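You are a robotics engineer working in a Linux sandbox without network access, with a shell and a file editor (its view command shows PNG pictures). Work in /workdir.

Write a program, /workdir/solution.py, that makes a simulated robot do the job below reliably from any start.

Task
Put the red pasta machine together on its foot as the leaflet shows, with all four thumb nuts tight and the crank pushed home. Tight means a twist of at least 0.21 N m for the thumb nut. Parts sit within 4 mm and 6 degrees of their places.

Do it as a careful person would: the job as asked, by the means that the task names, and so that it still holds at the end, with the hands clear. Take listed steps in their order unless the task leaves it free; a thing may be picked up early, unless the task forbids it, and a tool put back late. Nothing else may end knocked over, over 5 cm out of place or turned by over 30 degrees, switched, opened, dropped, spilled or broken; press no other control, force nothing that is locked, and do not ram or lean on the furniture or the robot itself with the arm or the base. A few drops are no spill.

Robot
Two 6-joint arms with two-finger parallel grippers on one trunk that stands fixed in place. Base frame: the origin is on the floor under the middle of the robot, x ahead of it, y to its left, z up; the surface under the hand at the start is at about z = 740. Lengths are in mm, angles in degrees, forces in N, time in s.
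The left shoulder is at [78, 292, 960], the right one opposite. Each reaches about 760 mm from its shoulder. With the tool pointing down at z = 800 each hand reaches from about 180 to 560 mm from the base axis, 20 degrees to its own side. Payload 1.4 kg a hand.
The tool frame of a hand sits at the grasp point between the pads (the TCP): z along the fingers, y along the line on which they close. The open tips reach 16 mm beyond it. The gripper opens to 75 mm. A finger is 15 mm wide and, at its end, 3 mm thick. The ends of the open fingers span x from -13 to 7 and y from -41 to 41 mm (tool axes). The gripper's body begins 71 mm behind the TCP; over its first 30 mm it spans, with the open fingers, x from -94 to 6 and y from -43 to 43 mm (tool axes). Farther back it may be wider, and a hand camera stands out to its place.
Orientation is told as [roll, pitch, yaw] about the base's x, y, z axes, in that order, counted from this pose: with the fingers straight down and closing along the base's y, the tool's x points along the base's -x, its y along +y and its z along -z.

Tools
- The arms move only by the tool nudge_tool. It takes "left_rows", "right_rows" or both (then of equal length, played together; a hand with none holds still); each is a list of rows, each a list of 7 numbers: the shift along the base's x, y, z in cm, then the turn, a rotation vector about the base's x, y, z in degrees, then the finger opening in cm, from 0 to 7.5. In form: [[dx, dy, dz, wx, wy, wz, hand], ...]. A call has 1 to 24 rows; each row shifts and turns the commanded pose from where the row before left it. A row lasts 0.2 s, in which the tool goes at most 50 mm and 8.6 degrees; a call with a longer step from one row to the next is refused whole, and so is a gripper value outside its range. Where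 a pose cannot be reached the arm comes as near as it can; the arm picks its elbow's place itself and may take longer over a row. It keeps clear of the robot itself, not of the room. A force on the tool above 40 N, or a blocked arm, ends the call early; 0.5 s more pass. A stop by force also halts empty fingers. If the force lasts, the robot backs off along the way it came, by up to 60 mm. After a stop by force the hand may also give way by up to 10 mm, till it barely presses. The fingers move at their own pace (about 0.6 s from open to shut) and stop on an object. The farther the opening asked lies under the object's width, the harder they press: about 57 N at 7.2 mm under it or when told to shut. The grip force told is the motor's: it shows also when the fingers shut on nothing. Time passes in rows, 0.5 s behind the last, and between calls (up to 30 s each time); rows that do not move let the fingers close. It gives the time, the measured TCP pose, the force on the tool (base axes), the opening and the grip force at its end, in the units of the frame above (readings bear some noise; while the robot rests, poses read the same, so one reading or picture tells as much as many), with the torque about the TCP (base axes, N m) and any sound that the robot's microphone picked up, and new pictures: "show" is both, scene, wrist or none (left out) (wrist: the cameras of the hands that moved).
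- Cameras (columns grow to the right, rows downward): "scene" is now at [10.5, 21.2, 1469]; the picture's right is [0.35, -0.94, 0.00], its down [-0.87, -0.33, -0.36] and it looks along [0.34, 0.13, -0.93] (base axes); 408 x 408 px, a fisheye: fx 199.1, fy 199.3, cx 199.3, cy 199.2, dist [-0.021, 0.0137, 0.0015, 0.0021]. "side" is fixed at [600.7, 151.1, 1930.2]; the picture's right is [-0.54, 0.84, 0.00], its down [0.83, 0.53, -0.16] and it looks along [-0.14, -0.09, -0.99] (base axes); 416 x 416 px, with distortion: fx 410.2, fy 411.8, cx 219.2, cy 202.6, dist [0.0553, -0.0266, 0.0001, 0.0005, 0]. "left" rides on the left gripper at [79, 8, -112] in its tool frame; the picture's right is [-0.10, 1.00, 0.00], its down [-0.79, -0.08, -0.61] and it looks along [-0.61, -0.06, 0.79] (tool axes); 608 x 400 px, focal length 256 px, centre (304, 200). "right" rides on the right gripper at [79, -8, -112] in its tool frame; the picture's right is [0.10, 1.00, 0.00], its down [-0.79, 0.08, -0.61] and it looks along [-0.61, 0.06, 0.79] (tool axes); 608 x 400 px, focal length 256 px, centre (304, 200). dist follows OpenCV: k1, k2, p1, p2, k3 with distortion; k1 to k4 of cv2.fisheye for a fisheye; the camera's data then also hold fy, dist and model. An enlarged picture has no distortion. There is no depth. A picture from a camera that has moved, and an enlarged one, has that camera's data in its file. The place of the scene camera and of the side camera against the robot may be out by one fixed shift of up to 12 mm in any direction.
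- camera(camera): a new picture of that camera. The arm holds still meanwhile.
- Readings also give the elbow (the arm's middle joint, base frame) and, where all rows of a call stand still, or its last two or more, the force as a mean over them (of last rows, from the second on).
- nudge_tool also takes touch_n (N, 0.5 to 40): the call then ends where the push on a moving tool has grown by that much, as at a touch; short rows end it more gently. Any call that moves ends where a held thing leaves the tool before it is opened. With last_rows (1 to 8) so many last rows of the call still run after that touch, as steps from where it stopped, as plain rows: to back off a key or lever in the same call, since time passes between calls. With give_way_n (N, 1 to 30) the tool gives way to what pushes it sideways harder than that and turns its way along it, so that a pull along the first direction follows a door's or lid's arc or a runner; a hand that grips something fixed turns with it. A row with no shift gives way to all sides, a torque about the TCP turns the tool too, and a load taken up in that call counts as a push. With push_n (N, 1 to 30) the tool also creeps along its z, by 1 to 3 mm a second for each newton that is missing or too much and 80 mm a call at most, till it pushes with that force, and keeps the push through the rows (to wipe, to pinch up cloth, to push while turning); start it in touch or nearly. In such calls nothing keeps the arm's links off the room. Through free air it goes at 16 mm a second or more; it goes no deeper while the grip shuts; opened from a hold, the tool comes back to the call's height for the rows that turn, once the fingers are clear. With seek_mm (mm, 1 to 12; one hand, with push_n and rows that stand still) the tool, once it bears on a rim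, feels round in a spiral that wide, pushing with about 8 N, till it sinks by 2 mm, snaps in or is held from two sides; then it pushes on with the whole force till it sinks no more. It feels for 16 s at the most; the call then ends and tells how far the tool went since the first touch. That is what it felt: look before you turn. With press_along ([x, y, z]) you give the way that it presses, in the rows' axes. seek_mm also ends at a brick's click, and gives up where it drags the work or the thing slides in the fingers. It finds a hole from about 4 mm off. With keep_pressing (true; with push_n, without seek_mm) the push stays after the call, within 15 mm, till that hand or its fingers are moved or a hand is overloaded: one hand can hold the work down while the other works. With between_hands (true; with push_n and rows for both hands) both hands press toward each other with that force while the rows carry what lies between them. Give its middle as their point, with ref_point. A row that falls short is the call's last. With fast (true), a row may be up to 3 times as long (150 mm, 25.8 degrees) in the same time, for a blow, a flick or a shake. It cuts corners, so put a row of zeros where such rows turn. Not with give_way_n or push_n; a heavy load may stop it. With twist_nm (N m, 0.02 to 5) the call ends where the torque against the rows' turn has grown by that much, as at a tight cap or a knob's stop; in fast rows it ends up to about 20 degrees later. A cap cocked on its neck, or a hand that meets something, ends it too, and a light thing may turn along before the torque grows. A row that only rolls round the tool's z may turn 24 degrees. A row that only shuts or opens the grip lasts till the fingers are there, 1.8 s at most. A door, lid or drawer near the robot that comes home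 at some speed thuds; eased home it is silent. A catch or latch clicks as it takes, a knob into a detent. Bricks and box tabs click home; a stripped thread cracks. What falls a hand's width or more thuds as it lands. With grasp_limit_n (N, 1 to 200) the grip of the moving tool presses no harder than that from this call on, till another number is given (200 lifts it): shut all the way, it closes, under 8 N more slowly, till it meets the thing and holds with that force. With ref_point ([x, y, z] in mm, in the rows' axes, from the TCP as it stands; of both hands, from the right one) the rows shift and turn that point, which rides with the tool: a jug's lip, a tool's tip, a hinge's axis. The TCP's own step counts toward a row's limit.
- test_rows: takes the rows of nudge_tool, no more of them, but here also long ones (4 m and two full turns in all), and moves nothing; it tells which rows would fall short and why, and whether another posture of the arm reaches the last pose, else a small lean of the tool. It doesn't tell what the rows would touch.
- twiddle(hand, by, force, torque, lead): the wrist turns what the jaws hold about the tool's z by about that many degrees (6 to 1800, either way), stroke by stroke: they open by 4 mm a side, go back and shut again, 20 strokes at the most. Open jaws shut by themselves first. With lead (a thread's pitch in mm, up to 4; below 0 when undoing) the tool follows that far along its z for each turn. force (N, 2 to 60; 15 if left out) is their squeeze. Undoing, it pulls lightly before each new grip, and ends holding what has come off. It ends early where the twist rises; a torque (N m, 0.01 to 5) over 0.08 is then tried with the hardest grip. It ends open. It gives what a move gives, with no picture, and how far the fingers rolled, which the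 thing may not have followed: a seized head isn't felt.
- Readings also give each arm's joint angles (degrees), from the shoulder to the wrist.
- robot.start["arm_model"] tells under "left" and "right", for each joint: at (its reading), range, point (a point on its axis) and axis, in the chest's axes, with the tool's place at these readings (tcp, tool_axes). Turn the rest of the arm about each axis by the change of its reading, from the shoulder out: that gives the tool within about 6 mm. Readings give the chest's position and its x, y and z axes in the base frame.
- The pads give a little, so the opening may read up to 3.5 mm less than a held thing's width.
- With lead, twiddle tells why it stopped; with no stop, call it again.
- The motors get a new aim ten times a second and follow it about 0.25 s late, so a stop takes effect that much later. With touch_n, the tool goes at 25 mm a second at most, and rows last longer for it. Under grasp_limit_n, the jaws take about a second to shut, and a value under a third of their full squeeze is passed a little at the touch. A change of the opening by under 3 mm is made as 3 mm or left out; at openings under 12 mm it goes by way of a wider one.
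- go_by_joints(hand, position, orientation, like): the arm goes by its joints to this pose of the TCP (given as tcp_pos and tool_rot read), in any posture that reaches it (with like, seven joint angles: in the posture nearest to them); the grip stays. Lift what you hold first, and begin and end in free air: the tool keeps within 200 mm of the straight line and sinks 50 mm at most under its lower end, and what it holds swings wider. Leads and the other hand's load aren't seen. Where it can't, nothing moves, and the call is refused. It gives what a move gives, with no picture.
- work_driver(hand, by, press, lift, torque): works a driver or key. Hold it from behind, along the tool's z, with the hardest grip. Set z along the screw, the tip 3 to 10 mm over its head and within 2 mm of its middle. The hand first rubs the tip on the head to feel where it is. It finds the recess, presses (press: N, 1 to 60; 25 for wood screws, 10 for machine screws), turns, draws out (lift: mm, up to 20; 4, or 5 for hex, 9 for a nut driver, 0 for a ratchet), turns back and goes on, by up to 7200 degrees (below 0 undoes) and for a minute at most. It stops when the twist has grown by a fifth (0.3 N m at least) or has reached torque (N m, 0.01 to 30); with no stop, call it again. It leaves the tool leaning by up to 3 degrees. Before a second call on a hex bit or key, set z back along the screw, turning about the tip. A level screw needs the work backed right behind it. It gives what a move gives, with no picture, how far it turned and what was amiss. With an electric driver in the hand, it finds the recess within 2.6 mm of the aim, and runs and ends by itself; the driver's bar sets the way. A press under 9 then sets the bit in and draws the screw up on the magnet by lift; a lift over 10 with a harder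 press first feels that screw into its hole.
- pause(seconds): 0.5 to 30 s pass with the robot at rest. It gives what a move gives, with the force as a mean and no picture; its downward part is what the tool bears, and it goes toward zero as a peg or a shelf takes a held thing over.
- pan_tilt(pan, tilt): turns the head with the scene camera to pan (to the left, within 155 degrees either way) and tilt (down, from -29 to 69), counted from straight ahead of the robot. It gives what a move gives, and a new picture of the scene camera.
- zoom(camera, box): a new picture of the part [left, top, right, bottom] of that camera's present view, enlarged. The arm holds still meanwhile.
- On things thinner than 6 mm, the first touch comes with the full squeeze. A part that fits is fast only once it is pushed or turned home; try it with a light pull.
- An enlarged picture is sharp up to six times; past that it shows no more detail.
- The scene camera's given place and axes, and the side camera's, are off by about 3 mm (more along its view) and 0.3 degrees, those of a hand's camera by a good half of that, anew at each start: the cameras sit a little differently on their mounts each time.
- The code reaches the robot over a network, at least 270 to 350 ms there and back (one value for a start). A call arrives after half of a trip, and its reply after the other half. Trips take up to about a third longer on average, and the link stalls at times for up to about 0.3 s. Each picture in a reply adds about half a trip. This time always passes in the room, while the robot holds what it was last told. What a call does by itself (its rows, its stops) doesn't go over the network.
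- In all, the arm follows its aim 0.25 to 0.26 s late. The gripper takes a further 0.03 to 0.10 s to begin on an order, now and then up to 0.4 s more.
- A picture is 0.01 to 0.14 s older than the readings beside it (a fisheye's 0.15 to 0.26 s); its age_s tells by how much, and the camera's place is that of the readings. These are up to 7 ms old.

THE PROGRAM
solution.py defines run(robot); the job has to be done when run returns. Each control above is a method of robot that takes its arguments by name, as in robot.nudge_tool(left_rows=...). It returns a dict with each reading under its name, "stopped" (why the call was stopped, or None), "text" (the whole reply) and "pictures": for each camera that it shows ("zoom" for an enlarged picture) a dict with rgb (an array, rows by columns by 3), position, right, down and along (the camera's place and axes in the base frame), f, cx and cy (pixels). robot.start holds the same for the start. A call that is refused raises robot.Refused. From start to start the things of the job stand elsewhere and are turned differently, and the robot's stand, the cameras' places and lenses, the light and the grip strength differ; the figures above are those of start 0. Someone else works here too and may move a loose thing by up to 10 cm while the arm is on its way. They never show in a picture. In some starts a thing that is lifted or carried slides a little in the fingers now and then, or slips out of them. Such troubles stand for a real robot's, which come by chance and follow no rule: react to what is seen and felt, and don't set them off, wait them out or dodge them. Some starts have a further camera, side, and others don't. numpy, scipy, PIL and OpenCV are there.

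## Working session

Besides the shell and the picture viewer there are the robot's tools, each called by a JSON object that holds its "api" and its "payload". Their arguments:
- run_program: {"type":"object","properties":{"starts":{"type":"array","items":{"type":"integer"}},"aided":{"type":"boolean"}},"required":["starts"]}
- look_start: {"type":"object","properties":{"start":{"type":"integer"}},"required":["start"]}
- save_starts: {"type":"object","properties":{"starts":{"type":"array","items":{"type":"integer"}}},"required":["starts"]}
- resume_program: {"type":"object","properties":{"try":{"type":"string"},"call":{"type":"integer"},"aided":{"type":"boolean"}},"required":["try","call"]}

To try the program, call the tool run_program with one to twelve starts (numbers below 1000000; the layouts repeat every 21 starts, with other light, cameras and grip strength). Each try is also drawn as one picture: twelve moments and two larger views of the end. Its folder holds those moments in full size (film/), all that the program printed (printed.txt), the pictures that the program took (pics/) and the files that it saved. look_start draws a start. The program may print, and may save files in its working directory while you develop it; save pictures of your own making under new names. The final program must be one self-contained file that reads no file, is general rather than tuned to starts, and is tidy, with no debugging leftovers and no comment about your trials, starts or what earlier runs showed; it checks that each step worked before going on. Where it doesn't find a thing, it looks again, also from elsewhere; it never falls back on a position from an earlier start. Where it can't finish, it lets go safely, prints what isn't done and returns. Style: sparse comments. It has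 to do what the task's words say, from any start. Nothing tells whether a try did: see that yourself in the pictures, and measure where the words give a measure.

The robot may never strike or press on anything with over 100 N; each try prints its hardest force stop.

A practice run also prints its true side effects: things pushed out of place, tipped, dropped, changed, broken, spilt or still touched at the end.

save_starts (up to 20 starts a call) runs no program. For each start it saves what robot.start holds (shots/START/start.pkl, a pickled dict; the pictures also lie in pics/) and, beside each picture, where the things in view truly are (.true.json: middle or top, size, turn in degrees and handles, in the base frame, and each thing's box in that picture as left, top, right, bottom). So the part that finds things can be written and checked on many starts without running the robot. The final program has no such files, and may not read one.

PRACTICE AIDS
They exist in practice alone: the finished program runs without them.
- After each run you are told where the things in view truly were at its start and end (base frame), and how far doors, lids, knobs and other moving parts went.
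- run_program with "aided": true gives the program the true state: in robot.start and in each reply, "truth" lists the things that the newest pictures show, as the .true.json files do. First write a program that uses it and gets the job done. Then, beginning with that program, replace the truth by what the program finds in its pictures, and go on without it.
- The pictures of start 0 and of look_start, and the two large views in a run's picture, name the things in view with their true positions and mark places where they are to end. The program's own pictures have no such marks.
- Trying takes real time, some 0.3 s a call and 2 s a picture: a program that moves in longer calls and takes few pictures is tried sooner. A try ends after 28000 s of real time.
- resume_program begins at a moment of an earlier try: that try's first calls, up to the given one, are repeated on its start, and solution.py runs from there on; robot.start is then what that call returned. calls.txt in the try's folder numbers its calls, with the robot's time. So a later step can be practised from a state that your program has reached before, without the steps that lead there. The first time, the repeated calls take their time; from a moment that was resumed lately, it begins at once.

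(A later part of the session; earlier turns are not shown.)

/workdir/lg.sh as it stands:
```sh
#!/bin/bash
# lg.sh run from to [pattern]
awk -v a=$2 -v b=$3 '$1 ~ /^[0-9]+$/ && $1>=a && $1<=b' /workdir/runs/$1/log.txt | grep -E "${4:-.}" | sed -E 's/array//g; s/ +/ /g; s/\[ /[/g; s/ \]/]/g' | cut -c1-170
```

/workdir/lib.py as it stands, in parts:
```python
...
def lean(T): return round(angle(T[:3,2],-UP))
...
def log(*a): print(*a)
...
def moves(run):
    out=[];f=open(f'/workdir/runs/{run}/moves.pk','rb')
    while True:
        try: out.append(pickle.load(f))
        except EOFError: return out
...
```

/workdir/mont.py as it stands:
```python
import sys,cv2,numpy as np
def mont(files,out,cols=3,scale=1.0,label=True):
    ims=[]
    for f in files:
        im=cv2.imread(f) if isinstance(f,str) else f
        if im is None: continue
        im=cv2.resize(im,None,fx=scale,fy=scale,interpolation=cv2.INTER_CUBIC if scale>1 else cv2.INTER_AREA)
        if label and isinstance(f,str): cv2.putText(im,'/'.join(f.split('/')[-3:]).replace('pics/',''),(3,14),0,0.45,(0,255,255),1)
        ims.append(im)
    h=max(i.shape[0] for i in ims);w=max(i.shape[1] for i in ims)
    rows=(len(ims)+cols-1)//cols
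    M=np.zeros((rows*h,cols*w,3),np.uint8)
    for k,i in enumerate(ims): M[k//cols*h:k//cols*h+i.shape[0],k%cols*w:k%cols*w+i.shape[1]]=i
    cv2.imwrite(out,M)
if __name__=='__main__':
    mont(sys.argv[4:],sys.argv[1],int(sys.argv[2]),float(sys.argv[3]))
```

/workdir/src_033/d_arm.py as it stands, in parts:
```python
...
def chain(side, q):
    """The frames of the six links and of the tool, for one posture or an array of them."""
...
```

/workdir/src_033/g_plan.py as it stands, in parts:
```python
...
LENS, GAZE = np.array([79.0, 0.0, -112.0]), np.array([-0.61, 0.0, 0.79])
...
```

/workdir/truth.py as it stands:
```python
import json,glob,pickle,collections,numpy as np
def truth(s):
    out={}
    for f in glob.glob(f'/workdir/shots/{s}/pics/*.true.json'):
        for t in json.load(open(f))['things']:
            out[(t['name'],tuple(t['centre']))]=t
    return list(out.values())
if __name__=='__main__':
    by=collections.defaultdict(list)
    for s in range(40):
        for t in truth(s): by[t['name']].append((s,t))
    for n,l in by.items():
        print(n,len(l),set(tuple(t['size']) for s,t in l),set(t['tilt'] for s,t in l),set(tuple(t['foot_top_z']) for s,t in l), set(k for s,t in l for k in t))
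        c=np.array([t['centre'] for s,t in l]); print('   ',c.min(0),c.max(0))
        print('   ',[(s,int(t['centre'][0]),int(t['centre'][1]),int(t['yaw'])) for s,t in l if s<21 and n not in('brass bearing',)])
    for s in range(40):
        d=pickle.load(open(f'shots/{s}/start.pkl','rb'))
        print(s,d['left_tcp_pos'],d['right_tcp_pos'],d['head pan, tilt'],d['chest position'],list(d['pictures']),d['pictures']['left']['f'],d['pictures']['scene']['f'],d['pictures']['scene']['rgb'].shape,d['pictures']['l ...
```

View /workdir/v/a.png

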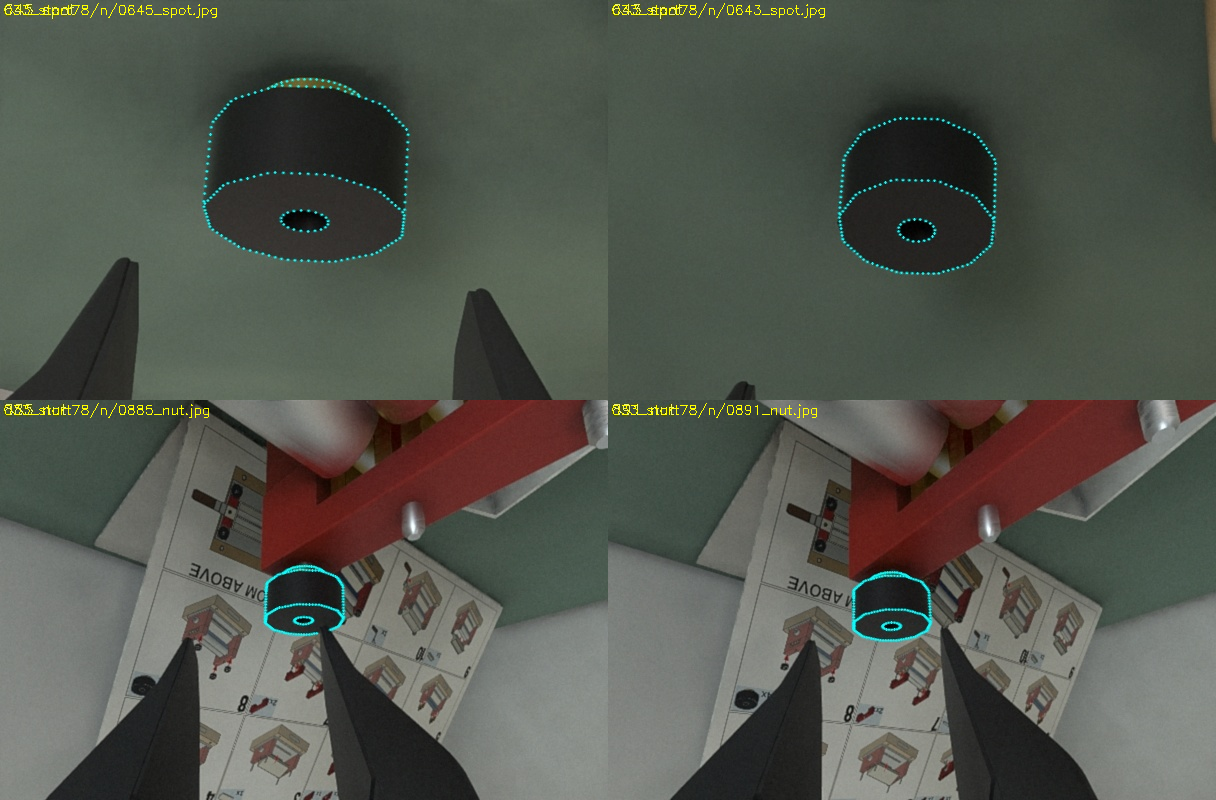

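```bash
cd /workdir && export OMP_NUM_THREADS=1 OPENBLAS_NUM_THREADS=1; python - <<'E'
from lib import *
np.set_printoptions(precision=1,suppress=True,linewidth=200)
M=moves('033_start78')
for m in M:
    if 826<=m['n']<=836 or 648<=m['n']<=651 or 889<=m['n']<=896 or 989<=m['n']<=992:
        print(m['n'],m['by'],'q0',m['q0'],'aim-q0',m['aims'][0]-m['q0'],'got',m['q']-m['q0'],'F',m['force'])
print(M[-1]['error'])
E
./lg.sh 033_start78 760 800 '==|goal' ; ./lg.sh 033_start78 0 3000 '== (screw|nut)' | cut -c1-140
```

```text
648 follow q0 [ 14.6  69.3  47.5  25.7  73.2 -18.2] aim-q0 [-0.1  3.3 -2.5  1.7 -1.2  0.8] got [-0.1  3.1 -3.1  1.7 -0.1  0.1] F [ 2.5 -0.2  1. ]
649 pulse q0 [ 14.5  72.4  44.4  27.5  73.1 -18.1] aim-q0 [ 0.6 -0.3 -0.4 -1.4  1.5 -0. ] got [ 0.1 -0.1  0.1 -0.2  0.2  0. ] F [ 2.   1.1 -0.3]
650 press q0 [ 14.6  72.4  44.5  27.3  73.3 -18.1] aim-q0 [-0.1  2.9 -2.1  0.  -0.2 -0. ] got [-0.2 -0.1 -0.1 -0.2 -0.1 -0. ] F [-6.3 -1.3  0.7]
651 dip q0 [ 14.4  72.2  44.4  27.1  73.2 -18.1] aim-q0 [-0.1  3.4 -0.3  0.4  0.1 -0. ] got [-0.   1.6 -2.5  0.9 -0.  -0.1] F [ 4.6 -0.2  3.5]
826 pulse q0 [ 29.7  60.1  27.9  72.1 118.9  60.1] aim-q0 [ 0.1 -0.5 -0.2  2.2  0.2  4.7] got [ 0.  -1.4  1.  -0.1 -0.   3.4] F [-4.4  3.6 -1.6]
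828 pulse q0 [ 29.7  58.7  28.9  72.  118.9  63.5] aim-q0 [ 0.1  2.1 -0.2 -0.1 -1.9 -3.9] got [ 0.   1.7 -0.6  0.1 -0.9 -3.3] F [-0.3  0.4 -0.1]
829 pulse q0 [ 29.7  60.4  28.3  72.1 118.   60.2] aim-q0 [ 0.1 -2.3 -0.2 -0.1 -1.2 -2.8] got [ 0.1 -1.   1.7 -1.1 -0.3 -2.2] F [-3.5  3.3 -2.9]
830 pulse q0 [ 29.8  59.4  30.   71.  117.6  58. ] aim-q0 [ 0.1 -0.5 -0.2 -0.1  1.9 -1.4] got [ 0.1  0.3 -1.   0.2  0.3 -0.9] F [-1.2  0.4  0.1]
832 pulse q0 [ 29.8  59.7  29.   71.2 118.   57.1] aim-q0 [ 0.1 -0.5 -0.2 -0.1  2.4  2.6] got [-0.   0.2 -1.7  0.5  0.8  1.4] F [ 2.8 -1.7  2.2]
833 pulse q0 [ 29.8  59.9  27.3  71.7 118.8  58.4] aim-q0 [ 0.1  1.4 -0.2  2.6  0.2  2.3] got [-0.   1.2 -0.6  1.2  0.   1.1] F [-0.1  0.7  0.3]
834 dip q0 [ 29.8  61.1  26.7  72.9 118.8  59.5] aim-q0 [ 0.1  1.6 -0.   0.1  0.   0.2] got [-0.   0.5 -0.7 -0.2  0.1  0. ] F [-0.8 -0.3  4.5]
835 dip q0 [ 29.8  61.6  26.   72.7 118.9  59.5] aim-q0 [ 0.1  2.1 -0.   0.1  0.   0.2] got [-0.  -2.5  3.  -2.8  0.2 -0. ] F [-23.2  13.    2.5]
836 dip q0 [ 29.8  59.1  29.   69.9 119.1  59.5] aim-q0 [ 0.1  3.5 -0.   0.1  0.   0.2] got [ 0.1  3.5 -2.6  3.   0.5 -0.1] F [ 2.7 -3.3  5.4]
889 stride q0 [ 31.7  53.1  42.8  61.8 126.2  66.8] aim-q0 [ 0.  -0.7  0.1 -0.1  0.1  0.1] got [ 0.2  1.4 -2.2 -0.3  0.7  0.3] F [0.2 1.  2.6]
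890 stride q0 [ 31.9  54.5  40.6  61.5 126.9  67.1] aim-q0 [ 0.  -0.7  0.1 -0.1  0.1  0.1] got [ 0.   0.3 -1.2  2.9 -0.8  0.3] F [-6.1  3.2 -1.5]
892 pulse q0 [ 31.9  54.8  39.4  64.4 126.1  67.4] aim-q0 [ 0.   4.6  0.1  4.  -3.5  0.1] got [-0.2  3.1 -1.3  3.4 -1.5 -0.1] F [-2.3  1.2 -2.1]
893 pulse q0 [ 31.8  58.   38.1  67.8 124.6  67.3] aim-q0 [ 0.  -3.4  0.1 -1.9  0.1  1.2] got [ 0.  -0.7 -0.7 -0.8  0.   0.3] F [-2.8  2.  -1.1]
894 stride q0 [ 31.8  57.2  37.4  67.  124.6  67.6] aim-q0 [ 0.  -0.7  0.1 -0.1  0.1  0.1] got [ 0.4 -2.8  3.8 -7.1  2.9 -0.1] F [ 3.7 -2.3  3.4]
895 stride q0 [ 32.2  54.4  41.2  59.9 127.5  67.5] aim-q0 [ 0.  -0.7  0.1 -0.1  0.1  0.1] got [ 0.   0.3 -1.7  5.2 -1.9  0.2] F [-3.1  0.8  0.1]
896 stride q0 [ 32.2  54.7  39.5  65.1 125.6  67.7] aim-q0 [ 0.  -0.7  0.1 -0.1  0.1  0.1] got [ -15.2    0.3    3.    -0.7  -70.8 -138.6] F [1.1 0.  0.1]
989 pulse q0 [ 15.3  72.5  39.7  31.1  75.5 -19.5] aim-q0 [-1.4  3.3 -0.2  0.9 -4.2 -0. ] got [-1.   2.8 -2.1  1.6 -2.6 -0. ] F [ 2.  -0.1 -1.6]
990 press q0 [ 14.4  75.3  37.6  32.7  72.9 -19.5] aim-q0 [-0.  -5.3  6.4 -5.8 -0.5  0.1] got [ 0.1 -2.5  4.5 -3.2 -0.   0.1] F [ 4.5  0.6 -0.5]
991 dip q0 [ 14.5  72.8  42.1  29.5  72.9 -19.4] aim-q0 [-0.   1.6 -0.1  0.1  0.  -0. ] got [-0.  -0.3 -0.6 -0.   0.  -0.1] F [-5.1 -1.1  0.3]
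992 dip q0 [ 14.5  72.5  41.5  29.5  72.9 -19.5] aim-q0 [-0.   2.3 -0.1  0.1  0.  -0. ] got [-0.1  0.8 -2.   0.7  0.  -0. ] F [-3.3 -0.8  0.5]
[ 0.5  0.6 -1.3  3.7  1.8 -3.3  1.6 -0.9 -3.2 -0.4  1.1  0.9  0.1 -0.1 -0.2  0.  -0.  -0.  -0.  -0.   0. ]
 498 983 == nut right from [550.35 -201.59 748.49] to [550.87 -92.48 882.] cost 6.7 final 1 rough 0 gap 9 lean 27 27 slant [0. 0. 0.] pinch 
 548 1069 == screw right lean 45 range 132
 640 1325 == nut right from [654.28 -110.19 748.5] to [305. 175. 740.] cost 10.2 final 0 rough 0 gap 9 lean 36 36 slant [0. 0. 0.] pinch [0.
 651 1346 == nut right from [525.49 -125.29 748.5] to [305. -25. 740.] cost 10.4 final 0 rough 0 gap 9 lean 36 36 slant [0. 0. 0.] pinch [0.
 670 1392 == nut left from [304.59 -26.72 749.9] to [552.17 81.51 882.] cost 5.7 final 1 rough 0 gap 9 lean 27 27 slant [0. 0. 0.] pinch [0.
 840 1642 == screw left lean 45 range 132
 870 1733 == screw left lean 36 range 132
 898 1855 == screw left lean 36 range 132
 919 1908 == screw left lean 36 range 132
 929 1932 == screw left lean 36 range 132
 950 2002 == screw left lean 36 range 132
 980 2049 == nut right from [651.47 -111.6 745.26] to [464.87 -91.84 882.] cost 12.0 final 1 rough 0 gap 9 lean 36 36 slant [0. 0. 0.] pinch
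 994 2076 == nut right from [713.85 -423.28 748.49] to [464.87 -91.84 882.] cost 12.2 final 1 rough 0 gap 9 lean 45 45 slant [0. 0. 0.] pinc
1016 2117 == screw right lean 9 range 192
1075 2270 == nut right from [652.31 -111.92 745.97] to [330. 0. 740.] cost 15.1 final 0 rough 0 gap 9 lean 36 36 slant [0. 0. 0.] pinch [0. 
1095 2308 == nut left from [332.46 3.81 748.58] to [466.17 82.16 882.] cost 2.0 final 1 rough 0 gap 9 lean 8 9 slant [0. 0. 0.] pinch [0. 0.
1117 2352 == screw left lean 9 range 192
```

```bash
cd /workdir && export OMP_NUM_THREADS=1 OPENBLAS_NUM_THREADS=1; ./lg.sh 033_start78 670 712 | grep -v pulse | cut -c1-150 | head -44; python - <<'E'
from lib import *
np.set_printoptions(precision=1,suppress=True,linewidth=220)
M=moves('033_start78')
last=None
for m in M:
    if m['side']==1 and (668<=m['n']<=712 or m['n']%25==0 and m['n']<1000):
        print(m['n'],m['by'],'q',m['q'],'err',m['error'][:9])
E
```

```text
 670 1392 spot [(([1.16, 0.06, 3.32, 0.26, 0.32, -0.46]), 'agree 0.79 q 0.89 shown 1.00')]
 670 1392 CHECKPOINT 5
 670 1392 == nut left from [304.59 -26.72 749.9] to [552.17 81.51 882.] cost 5.7 final 1 rough 0 gap 9 lean 27 27 slant [0. 0. 0.] pinch [0. 0. 12.] [
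 670 1392 cpu 2.1
 671 1400 travel right 20 rows; miss [0.04 -0.21 -0.38 0.11 0.12 0.22] [0.17 -0.06 2.35] bias [-0.02 -0.3 -0.22 -0.01 0.02 0.07]
 672 1404 travel left 15 rows; miss [-0.12 0.56 0.3 -0.66 -0.05 -0.23] [0.15 1.3 -4.34] bias [0.03 -0.52 -0.13 -0.01 0.06 0.13]
 673 1404 spot [(([1.06, -3.44, -0.7 , -0.58, -1.13, 1.1]), 'agree 0.68 q 0.85 shown 1.00')]
 675 1406 spot [(([-0.21, -0.26, 0.18, -0.07, -0.06, 0.22]), 'agree 0.49 q 0.83 shown 1.00')]
 675 1406 at 14 miss in tool [2.22 1.29 -0.72 0.38 0.49 0.25]
 676 1409 at 2 miss in tool [-0.41 -0.16 -0.62 -0.01 0.07 0.11]
 677 1410 grazed at [-0.26 0.79 -0.37 0.27 0.21 -0.07]
 678 1412 width 25.7 of 27.5
 680 1414 load [-1.08 -0.28 0.42 0.19 0.85 0.33] q 0.81 n 1044
 680 1414 goal [0. 0. 0. -0. -0. -90.] lean 27
 682 1421 travel left 23 rows; miss [-0.09 0.23 -1.32 0.97 0.04 0.1] [0.92 0.46 4.05] bias [0.11 -0.43 0.03 -0.16 0.17 0.16]
 683 1421 anchor [-0.14 2.39 -1.31 -0. 0.53 -0.42] q 0.78 n 1422
 683 1421 load [2.02 0.08 -1.14 -0.35 -0.37 -0.15] q 0.84 n 225
 685 1424 anchor [-0.62 1.67 -1.08 0.94 0.22 -0.04] q 0.71 n 1536
 685 1424 stud [0.82 0.04 0.04 -0. 0. 0.] q 0.80 n 96
 686 1424 anchor [2.29 -0.46 -0.06 -0.08 0.43 0.28] q 0.81 n 778
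 686 1424 load [-1.82 0.04 1.12 0.28 0.4 0.04] q 0.82 n 666
 686 1424 aim [-5.05 -0.64 7.85 -0.11 0.62 -0.61] miss 7.5
 687 1427 aim [1.74 -2.32 9.88 -0.68 -1.26 1.19] miss 2.5
 688 1428 aim [1.55 -0.5 9.42 0.18 -1.04 -0.52] miss 0.8
 689 1428 anchor [0.99 -0.57 -0.06 -0.25 0.68 0.35] q 0.82 n 753
 689 1428 load [-0.13 0.03 0.08 -0.03 0.12 0.12] q 0.83 n 612
 689 1428 aim [1.75 -0.66 10.11 0.3 -1.08 -0.5] miss 1.0
 690 1431 dipped to [0.42 -0.13 9.67 0.79 -0.18 0.] [-4.5 1.9 -1.9]
 691 1432 dipped to [0.97 -0.89 9.81 0.78 -0.23 -0.04] [1.2 -1.4 1.]
 692 1432 anchor [0.82 -0.79 -0.58 -0.27 0.33 0.19] q 0.84 n 681
 692 1432 load [0.05 0. -0.02 -0. 0.08 0.09] q 0.82 n 675
 692 1432 nut at [0.84 -0.55 10.62 0.91 0.23 0.06]
 694 1434 anchor [0.65 -0.91 1.6 -0.15 0.15 0.07] q 0.83 n 731
 694 1434 load [-0.03 0.02 0.01 -0.03 0.04 0.16] q 0.82 n 658
 694 1434 aim [1.07 -0.01 1.75 0.81 0.34 0.24] miss 1.1
 695 1437 aim [-0.19 0. 15.21 0.28 -0.5 -1.01] miss 2.7
 696 1438 aim [0.36 0.43 10.82 -0.04 -0.78 2.32] miss 1.7
 698 1440 anchor [-0.1 0.59 -0.3 0.13 0.77 0.3] q 0.80 n 739
 698 1440 load [0.04 -0.01 -0.01 -0.04 -0.02 0.09] q 0.85 n 626
 698 1440 aim [0.39 -0.92 10.5 -0.96 -1.35 3.95] miss 1.1
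 699 1442 dipped to [-0.22 -1.88 9.56 -0.42 -0.55 -0.11] [-1.3 1.6 1.6]
 700 1444 dipped to [2.76 -3.23 13.05 -0.56 -0.99 -0.08] [1.3 -0.2 0.2]
 701 1446 dipped to [2.63 -2.4 8.46 -0.29 -0.64 -0.05] [-3.5 1.5 1.2]
 702 1447 dipped to [2.89 -3.08 8.31 -0.28 -0.71 -0.07] [-1.4 1.8 3.6]
275 press q [ 47.8  57.1  50.6  32.9 123.   34.8] err [-0.3  0.7  0.7  4.5 -0.9  2.6 12.   2.4  3. ]
325 pulse q [ 51.4  63.9  32.3  54.2 126.8  39. ] err [ 0.   0.7 -0.3  5.4 -0.7  2.8 11.8  3.6  0.4]
425 pulse q [-18.6  46.1  89.1  33.4  56.6 -83.8] err [-0.1  0.8 -0.5  5.5 -0.7  2.7 11.5  2.9 -0.1]
475 grip q [-29.   16.8 136.    3.4  91.8  -1.7] err [-0.2  0.8 -0.5  5.6 -0.7  2.7 11.4  2.2 -0.3]
500 follow q [ -8.  -25.  107.6  75.2  89.9  -0.2] err [ 0.   0.9 -0.3  5.3 -0.7  2.9 12.6  3.9  1.3]
672 follow q [ 55.7  25.3 117.6   5.   95.1   6.3] err [ 0.   0.9 -0.3  5.3 -0.7  2.9 12.6  3.9  1.3]
674 follow q [ 56.2  29.5 119.6  -2.   96.    7.6] err [ 0.   0.9 -0.3  5.3 -0.7  2.9 12.6  3.9  1.3]
676 follow q [ 56.5  31.6 119.6  -4.4  96.6   8. ] err [ 0.   0.9 -0.3  5.3 -0.7  2.9 12.6  3.9  1.3]
677 press q [ 56.5  32.1 119.6  -4.7  96.5   8. ] err [ 0.   0.9 -0.3  5.3 -0.7  2.9 12.6  3.9  1.3]
678 grip q [ 56.5  32.1 119.6  -4.6  96.5   8.1] err [ 0.   0.9 -0.3  5.3 -0.7  2.9 12.6  3.9  1.3]
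679 follow q [ 56.4  24.5 117.9   3.9  96.5   8. ] err [ 0.   0.9 -0.3  5.3 -0.7  2.9 12.6  3.9  1.3]
682 follow q [ 27.9  48.4  47.3  57.4 109.1  35.9] err [ 0.   0.9 -0.3  5.3 -0.7  2.9 12.6  3.9  1.3]
684 follow q [ 27.9  48.9  48.8  56.7 108.7  35.3] err [ 0.   0.9 -0.3  5.4 -0.7  3.  12.7  3.8  1.1]
687 pulse q [ 27.9  48.8  49.   55.2 109.7  37. ] err [-0.   0.9 -0.4  5.4 -0.7  2.9 12.   3.4  0.9]
688 pulse q [ 27.9  48.8  49.1  55.1 109.7  35.1] err [-0.   0.9 -0.4  5.4 -0.7  2.9 12.   3.4  0.9]
690 dip q [ 27.9  49.8  49.3  54.9 109.7  35.1] err [-0.   0.9 -0.4  5.4 -0.7  2.9 12.   3.3  0.8]
691 dip q [ 28.   50.1  48.8  55.1 109.7  35.1] err [-0.   0.9 -0.4  5.4 -0.7  2.9 12.   3.3  0.8]
693 pulse q [ 28.   49.8  48.8  55.3 109.7  35.1] err [-0.   0.9 -0.4  5.4 -0.7  2.9 11.9  3.3  0.9]
695 pulse q [ 28.   47.7  49.7  55.1 109.2  33.9] err [-0.   0.9 -0.4  5.4 -0.7  2.9 11.9  3.3  0.9]
696 pulse q [ 28.1  48.1  49.9  55.1 110.2  37.3] err [-0.   0.9 -0.4  5.4 -0.7  2.9 11.9  3.3  0.9]
697 pulse q [ 28.1  48.2  50.   55.2 110.3  39.2] err [-0.   0.9 -0.4  5.4 -0.7  2.9 11.9  3.3  0.9]
699 dip q [ 28.1  49.7  49.4  55.2 110.3  39.2] err [-0.1  0.9 -0.4  5.4 -0.7  2.9 11.8  3.2  0.8]
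700 dip q [ 28.1  50.3  47.7  55.9 110.4  39.2] err [-0.1  0.9 -0.4  5.4 -0.7  2.9 11.8  3.2  0.8]
701 dip q [ 28.1  50.7  47.9  55.7 110.4  39.1] err [-0.1  0.9 -0.4  5.4 -0.7  2.9 11.8  3.2  0.8]
702 dip q [ 28.2  50.8  47.8  55.7 110.5  39.2] err [-0.1  0.9 -0.4  5.4 -0.7  2.9 11.8  3.2  0.8]
704 pulse q [ 28.1  50.6  47.6  55.8 110.5  39.2] err [-0.1  1.  -0.5  5.4 -0.7  2.9 11.7  3.1  0.7]
706 pulse q [ 28.1  50.4  47.7  56.1 110.5  38.7] err [-0.1  1.  -0.5  5.4 -0.7  2.9 11.5  3.1  0.7]
707 pulse q [ 28.   50.4  47.8  56.  109.8  34. ] err [-0.1  1.  -0.5  5.4 -0.7  2.9 11.5  3.1  0.7]
708 pulse q [ 28.   50.2  47.4  56.2 108.9  32.6] err [-0.1  1.  -0.5  5.4 -0.7  2.9 11.5  3.1  0.7]
710 pulse q [ 28.1  50.1  47.3  56.1 109.2  33.3] err [-0.1  1.  -0.5  5.5 -0.7  2.9 11.5  3.   0.7]
711 pulse q [ 28.1  50.2  46.8  56.2 109.6  32.2] err [-0.1  1.  -0.5  5.5 -0.7  2.9 11.5  3.   0.7]
712 pulse q [ 28.1  50.   47.   56.8 109.6  33.6] err [-0.1  1.  -0.5  5.5 -0.7  2.9 11.5  3.   0.7]
725 pulse q [ 28.1  54.   40.2  63.1 112.2  45.4] err [-0.2  1.1 -0.8  5.6 -0.7  2.8 10.7  2.6  0.2]
750 pulse q [ 29.2  58.6  31.9  68.9 116.7  54.2] err [-0.2  1.1 -0.8  5.7 -0.7  2.8 10.6  2.  -0.4]
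775 dip q [ 29.2  61.2  27.6  69.7 117.8  54.8] err [-0.2  1.1 -1.   5.9 -0.7  2.7 10.5  1.6 -1.1]
800 pulse q [ 29.4  59.   31.4  70.2 118.7  57.9] err [-0.2  1.  -0.8  5.8 -0.8  2.7 11.1  1.5 -0.8]
825 pulse q [ 29.7  60.1  27.9  72.1 118.9  60.1] err [-0.2  1.  -0.9  6.  -0.8  2.7 11.1  1.1 -1.5]
850 stride q [ 34.6  51.6  49.7  59.8 134.8  68.6] err [-0.1  0.9 -0.8  5.9 -0.8  2.8 11.7  1.5 -1.4]
925 pulse q [ 31.2  54.9  42.2  65.9 124.4  69.7] err [-0.2  1.  -1.4  6.3 -0.9  2.7 11.8  1.7 -3. ]
950 follow q [ 26.8  34.1  75.   32.5 102.2  16.7] err [-0.2  1.  -1.5  6.4 -0.9  2.7 11.7  1.8 -3.1]
975 twists q [ 30.7  46.8  59.1  48.1 122.9  53.1] err [-0.2  1.  -1.6  6.4 -1.   2.6 11.5  2.  -3.2]
```

```bash
cd /workdir && export OMP_NUM_THREADS=1 OPENBLAS_NUM_THREADS=1; cat > t_elb.py <<'E'
from lib import *
np.set_printoptions(precision=2,suppress=True,linewidth=220)
for run in sorted(os.listdir('runs')):
    if not os.path.exists(f'runs/{run}/moves.pk') or int(run[:3])<24: continue
    M=moves(run)
    for side in (1,-1):
        R=np.array([(m['q0'][2],m['q'][2]-m['q0'][2],m['aims'][0][2]-m['q0'][2]) for m in M if m['side']==side and m['by']=='pulse' and abs(m['aims'][0][2]-m['aims'][-1][2])<0.01])
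        if len(R)<25: continue
        out=[]
        for lo,hi in ((20,35),(35,45),(45,55),(55,70),(70,180)):
            S=R[(R[:,0]>=lo)&(R[:,0]<hi)]
            out.append('%3d %5.2f/%4.2f'%(len(S),S[:,1].mean(),S[:,1].std()) if len(S)>2 else ' '*14)
        print(run,'L' if side>0 else 'R',' | '.join(out))
E
python t_elb.py
```

```text
024_start22 L   4  0.60/0.51 |                |                |   7 -0.13/0.27 |  17 -0.41/0.62
024_start23 R                |  14 -0.04/0.23 |  19 -0.09/0.20 |  20 -0.02/0.04 |  68 -0.00/0.03
024_start27 L   6 -0.61/0.73 |                |  23 -0.08/0.17 |   5 -0.12/0.11 |  22  0.02/0.05
024_start27 R   5 -0.28/0.70 |   3 -0.29/0.27 |  26 -0.04/0.19 |  14 -0.01/0.06 |  45 -0.01/0.04
024_start33 L                |  18 -0.09/0.34 |  10  0.01/0.03 |  39 -0.04/0.10 |  29  0.00/0.06
024_start33 R   4 -0.23/0.13 |   4 -0.02/0.04 |  26 -0.03/0.08 |  17 -0.01/0.03 |   6 -0.00/0.01
025_start31 L                |  15 -0.13/0.26 |   8 -0.11/0.30 |                |               
025_start31 R                |  12 -0.10/0.46 |   7 -0.06/0.10 |  12  0.00/0.05 |  49  0.03/0.14
025_start42 L                |  16  0.02/0.16 |  25 -0.07/0.19 |   4  0.00/0.02 |  19  0.00/0.04
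025_start42 R   3 -0.49/0.80 |   8 -0.08/0.21 |   5 -0.23/0.30 |   4 -0.01/0.02 |  26  0.01/0.03
031_start67 L                |  14 -0.00/0.15 |   9 -0.03/0.07 |  11  0.00/0.02 |  11 -0.01/0.02
031_start67 R  20  0.09/1.01 |  24  0.40/0.61 |                |   4 -0.08/0.10 |  35  0.11/0.30
031_start68 L                |  15 -0.03/0.22 |  25  0.02/0.13 |  27 -0.01/0.04 |  20 -0.04/0.06
031_start68 R                |   7  0.07/0.52 |   9 -0.18/0.27 |  12  0.01/0.11 |  23 -0.01/0.06
031_start71 L                |   5 -0.26/0.68 |   6  0.05/0.13 |  12  0.01/0.05 |  16 -0.01/0.04
031_start71 R                |  12  0.22/0.51 |  40 -0.02/0.24 |  10 -0.02/0.13 |  17 -0.01/0.04
031_start72 R   3  0.05/0.11 |  16 -0.01/0.09 |  18 -0.02/0.09 |  12 -0.01/0.03 |  11 -0.01/0.04
033_start76 L                |  11  0.12/0.24 |  36  0.00/0.11 |  10 -0.02/0.02 |  16 -0.01/0.03
033_start76 R                |  14 -0.66/0.59 |  20  0.04/0.33 |   7  0.02/0.08 |  10  0.03/0.08
033_start77 L                |  39 -0.09/0.31 |  18 -0.01/0.10 |                |   5  0.01/0.05
033_start78 L  54  0.12/1.17 |  38 -0.21/1.13 |  27 -0.05/0.37 |  20 -0.03/0.30 |  13 -0.04/0.10
033_start78 R                |   5 -0.95/1.09 |  37  0.01/0.32 |  10  0.01/0.06 |  29 -0.00/0.10
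033_start79 L  20 -0.72/1.46 |   3 -0.78/0.59 |  38 -0.03/0.39 |  21 -0.07/0.24 |  18 -0.01/0.03
033_start79 R  10 -0.76/2.32 |                |  27  0.17/0.35 |                |  13 -0.00/0.04
```

```bash
cd /workdir && export OMP_NUM_THREADS=1 OPENBLAS_NUM_THREADS=1; cat > t_elb.py <<'E'
from lib import *
np.set_printoptions(precision=2,suppress=True,linewidth=220)
R=[]
for run in sorted(os.listdir('runs')):
    if not os.path.exists(f'runs/{run}/moves.pk') or int(run[:3])<24: continue
    M=moves(run)
    resets=[int(l.split()[0]) for l in open(f'runs/{run}/log.txt') if 'reset moved' in l]
    cnt={1:0,-1:0};rows={1:0,-1:0};prev=0
    for m in M:
        if any(prev<r<m['n'] for r in resets): cnt[m['side']]=0;rows[m['side']]=0
        prev=m['n'];cnt[m['side']]+=1;rows[m['side']]+=len(m['aims'])
        if m['by']=='pulse' and abs(m['aims'][0][2]-m['aims'][-1][2])<0.01: R.append((m['q0'][2],m['q'][2]-m['q0'][2],cnt[m['side']],rows[m['side']]))
R=np.array(R)
for lo,hi in ((20,35),(35,45),(45,55),(55,70)):
    out=[]
    for a,b in ((0,6),(6,12),(12,20),(20,30),(30,50),(50,500)):
        S=R[(R[:,0]>=lo)&(R[:,0]<hi)&(R[:,2]>=a)&(R[:,2]<b)]
        out.append('%3d rms %4.2f'%(len(S),np.sqrt((S[:,1]**2).mean())) if len(S)>2 else ' '*12)
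    print(lo,hi,' | '.join(out))
E
python t_elb.py; grep -h "reset moved" runs/03[13]_start*/log.txt | awk '{print $2}' | head -0; grep -B1 -h "reset moved" runs/033_start76/log.txt | cut -c1-90 | sed -n 1,12p;  sed -n '1,400p' runs/033_start76/calls.txt | grep -B1 -A1 go_by | head -12
```

```text
20 35   9 rms 0.37 |  41 rms 1.10 |  29 rms 1.65 |  14 rms 1.17 |   4 rms 1.34 |  55 rms 1.21
35 45  42 rms 0.43 | 113 rms 0.76 |  96 rms 0.58 |  43 rms 0.51 |  40 rms 0.72 |  24 rms 0.34
45 55  64 rms 0.34 | 193 rms 0.21 | 126 rms 0.27 |  98 rms 0.23 |  57 rms 0.25 |  14 rms 0.20
55 70  52 rms 0.10 | 128 rms 0.15 |  79 rms 0.13 |  37 rms 0.04 |  11 rms 0.20 |             
  11    10       cpu 6.2
  12    22    reset moved [ 0.05  0.04  0.07 -0.04 -0.   -0.  ]
--
  20    44   travel left 9 rows; miss [ 0.05 -0.01  0.17 -0.34 -0.13  0.22] [ 1.04 -0.54 -
  21    45    reset moved [-0.05  0.01 -0.2  -0.06  0.14 -0.19]
--
  56   123 == crank frame right from [ 696.61 -210.71  770.96] to [ 335.2 -397.   740. ] c
  57   126    reset moved [ 0.03  0.01 -0.04  0.01  0.   -0.04]
--
  77   165 == crank frame right from [ 332.82 -399.51  770.89] to [515.51   8.75 788.  ] c
  78   167    reset moved [ 0.05  0.    0.01 -0.01  0.02  0.02]
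--
11 14.5 s zoom
12 21.8 s go_by_joints
13 25.9 s nudge_tool
--
20 43.7 s nudge_tool
21 44.8 s go_by_joints
22 48.6 s nudge_tool
--
56 124.3 s zoom
57 126.3 s go_by_joints
58 130.4 s nudge_tool
--
```

```bash
cd /workdir && export OMP_NUM_THREADS=1 OPENBLAS_NUM_THREADS=1; cat > t_nut2.py <<'E'
from lib import *
rows=[]
for run in sorted(os.listdir('runs')):
    if not os.path.exists(f'runs/{run}/moves.pk') or int(run[:3])<22: continue
    M=moves(run);cur=None;scr=None
    for l in open(f'runs/{run}/log.txt').read().splitlines():
        p=l.split()
        if len(p)<4 or not p[0].isdigit(): continue
        n=int(p[0])
        if p[2]=='stud':
            m=[m for m in M if m['n']<=n and m['held']][-1];T=chain(m['side'],m['q'])[6]
            cur=dict(run=run,n=n,e0=m['q'][2],lean=lean(T),g=(T[:3,:3]@GAZE)[2],k=0,t=int(p[1]));rows.append(cur)
        if cur and p[2]=='nut' and p[3]=='at':
            cur['k']+=1;cur['e1']=[m for m in M if m['n']<=n and m['held']][-1]['q'][2];cur['dt']=int(p[1])-cur['t']
        if p[2] in('first','TROUBLE'): cur=None
for r in sorted(rows,key=lambda r:r['e0']):
    if r['k']: print(r['run'][:3],r['run'][9:],'e %.0f>%.0f lean %d gaze %.2f pecks %d'%(r['e0'],r['e1'],r['lean'],r['g'],r['k']),end=' | ')
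E
python t_nut2.py
```

```text
031 67 e 35>44 lean 28 gaze -0.41 pecks 3 | 031 67 e 37>37 lean 25 gaze -0.45 pecks 1 | 024 23 e 40>38 lean 32 gaze -0.35 pecks 1 | 025 31 e 40>39 lean 27 gaze -0.42 pecks 1 | 025 31 e 42>40 lean 35 gaze -0.29 pecks 1 | 024 27 e 42>42 lean 37 gaze -0.27 pecks 1 | 024 33 e 43>41 lean 27 gaze -0.43 pecks 3 | 024 27 e 43>43 lean 27 gaze -0.43 pecks 2 | 025 42 e 43>44 lean 35 gaze -0.29 pecks 4 | 031 72 e 44>44 lean 34 gaze -0.31 pecks 1 | 024 27 e 45>44 lean 32 gaze -0.35 pecks 1 | 033 79 e 45>44 lean 38 gaze -0.25 pecks 2 | 025 31 e 46>46 lean 27 gaze -0.43 pecks 1 | 033 76 e 46>46 lean 38 gaze -0.25 pecks 6 | 031 68 e 46>45 lean 26 gaze -0.45 pecks 3 | 023 70 e 46>47 lean 29 gaze -0.39 pecks 1 | 031 68 e 47>47 lean 40 gaze -0.21 pecks 1 | 023 64 e 47>48 lean 26 gaze -0.45 pecks 2 | 033 76 e 47>48 lean 31 gaze -0.37 pecks 1 | 022 43 e 47>47 lean 35 gaze -0.30 pecks 1 | 024 23 e 48>48 lean 25 gaze -0.47 pecks 1 | 033 78 e 49>26 lean 31 gaze -0.36 pecks 11 | 022 44 e 49>49 lean 25 gaze -0.46 pecks 1 | 033 78 e 49>47 lean 31 gaze -0.37 pecks 4 | 023 64 e 50>49 lean 34 gaze -0.31 pecks 1 | 031 68 e 50>50 lean 32 gaze -0.35 pecks 1 | 033 79 e 50>45 lean 26 gaze -0.44 pecks 5 | 031 71 e 50>50 lean 29 gaze -0.39 pecks 1 | 022 54 e 51>47 lean 36 gaze -0.28 pecks 3 | 031 72 e 51>51 lean 34 gaze -0.31 pecks 3 | 033 79 e 52>52 lean 28 gaze -0.42 pecks 1 | 025 42 e 52>52 lean 27 gaze -0.43 pecks 1 | 031 71 e 52>52 lean 32 gaze -0.34 pecks 5 | 025 42 e 52>52 lean 46 gaze -0.11 pecks 1 | 031 72 e 53>53 lean 26 gaze -0.45 pecks 1 | 024 33 e 53>53 lean 37 gaze -0.27 pecks 1 | 033 76 e 54>53 lean 30 gaze -0.37 pecks 1 | 031 72 e 55>55 lean 27 gaze -0.43 pecks 1 | 031 67 e 57>57 lean 18 gaze -0.57 pecks 1 | 033 78 e 58>57 lean 14 gaze -0.62 pecks 1 | 022 54 e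 59>59 lean 27 gaze -0.43 pecks 4 | 031 71 e 61>61 lean 25 gaze -0.46 pecks 1 | 033 79 e 63>63 lean 8 gaze -0.70 pecks 1 | 024 33 e 64>64 lean 11 gaze -0.66 pecks 2 | 022 44 e 64>63 lean 7 gaze -0.71 pecks 1 | 025 31 e 64>65 lean 11 gaze -0.66 pecks 1 | 024 23 e 65>65 lean 7 gaze -0.71 pecks 1 | 024 33 e 67>67 lean 36 gaze -0.28 pecks 3 | 033 78 e 69>69 lean 48 gaze -0.08 pecks 1 | 033 76 e 69>69 lean 11 gaze -0.66 pecks 1 | 024 23 e 70>69 lean 42 gaze -0.17 pecks 2 | 025 42 e 72>72 lean 3 gaze -0.80 pecks 1 | 031 67 e 73>73 lean 44 gaze -0.14 pecks 1 | 031 68 e 80>80 lean 37 gaze -0.27 pecks 1 | 031 72 e 81>81 lean 25 gaze -0.46 pecks 1 | 024 27 e 84>84 lean 28 gaze -0.41 pecks 3 | 
```

```bash
cd /workdir && cat ed.py full.sh mk.sh; grep -n "class Thing" -A32 src/c_parts.py; sed -n 260,270p src/i_hands.py; grep -n "gauged" src/*.py dev.py x*.py
```

```text
def sub(f,a,b,n=1):
    f='/workdir/'+(f if '/' in f or '.' in f else [x for x in __import__('glob').glob('src/%s*.py'%f,root_dir='/workdir')][0])
    s=open(f).read(); assert a in s,(f,a); open(f,'w').write(s.replace(a,b,n))
def cut(f,a,b,new):
    """replace from a up to (not including) b"""
    f='/workdir/'+(f if '/' in f or '.' in f else [x for x in __import__('glob').glob('src/%s*.py'%f,root_dir='/workdir')][0])
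    s=open(f).read(); i=s.index(a); j=s.index(b,i+1) if b else len(s); open(f,'w').write(s[:i]+new+s[j:])
./mk.sh '{"secs":5200,"troubles":25}'
#!/bin/bash
# usage: mk.sh '{"until":10}' [extra.py]
cd /workdir; (cat src/*.py dev.py $2; echo "SETUP = ${1:-{\}}") > solution.py; python -c "import ast;ast.parse(open('solution.py').read())"; python -m pyflakes solution.py 2>/dev/null | grep -v 'redefinition\|imported but' | head
102:class Thing:
103-    def __init__(self, kind, place):
104-        self.become(kind, place)
105-        self.fitted = self.upset = self.unproven = False
106-        self.evidence, self.moves, self.failures = np.zeros((2, 2)), 0, []
107-
108-    def become(self, kind, place):
109-        self.kind, self.place, self.shape = kind, place, SHAPES[kind]
110-
111-    def body(self):
112-        return self.shape, self.place
113-
114-    def shunned(self, arm, grips):
115-        """An extra cost for grips like those that have failed."""
116-        return sum(4.0 * (hand is arm) * (norm(grips[:, :3, 3] - grip[:3, 3], axis=1) < 10)
117-                   * (grips[:, :3, 2] @ grip[:3, 2] > 0.96) for hand, grip in self.failures)
118-
119-    def middle(self):
120-        return apply(self.place, self.shape.middle)

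    def depth(self, arm, target):
        """How far the part still is from its target."""
        return (arm.held.place[:3, 3] - target.place[:3, 3]) @ target.way

    def stir(self, arm, target, depth, push, sways, oval=(1, 1), plumb=False):
        """Presses the part toward a depth, while a sideways force of the given sizes goes round an oval."""
        now = self.depth(arm, target)
        line = shifted(arm.held.place, -now * target.way) if plumb else target.place
        places = [shifted(line, d * target.way) for d in np.linspace(now, depth, len(sways) + 1)[1:]]
        if sways[-1] > 1.5:
src/i_hands.py:17:        self.gauged, self.crank_drift = set(), 0.0
src/i_hands.py:40:        if arm in self.gauged:
src/i_hands.py:51:        self.gauged.add(arm)
```

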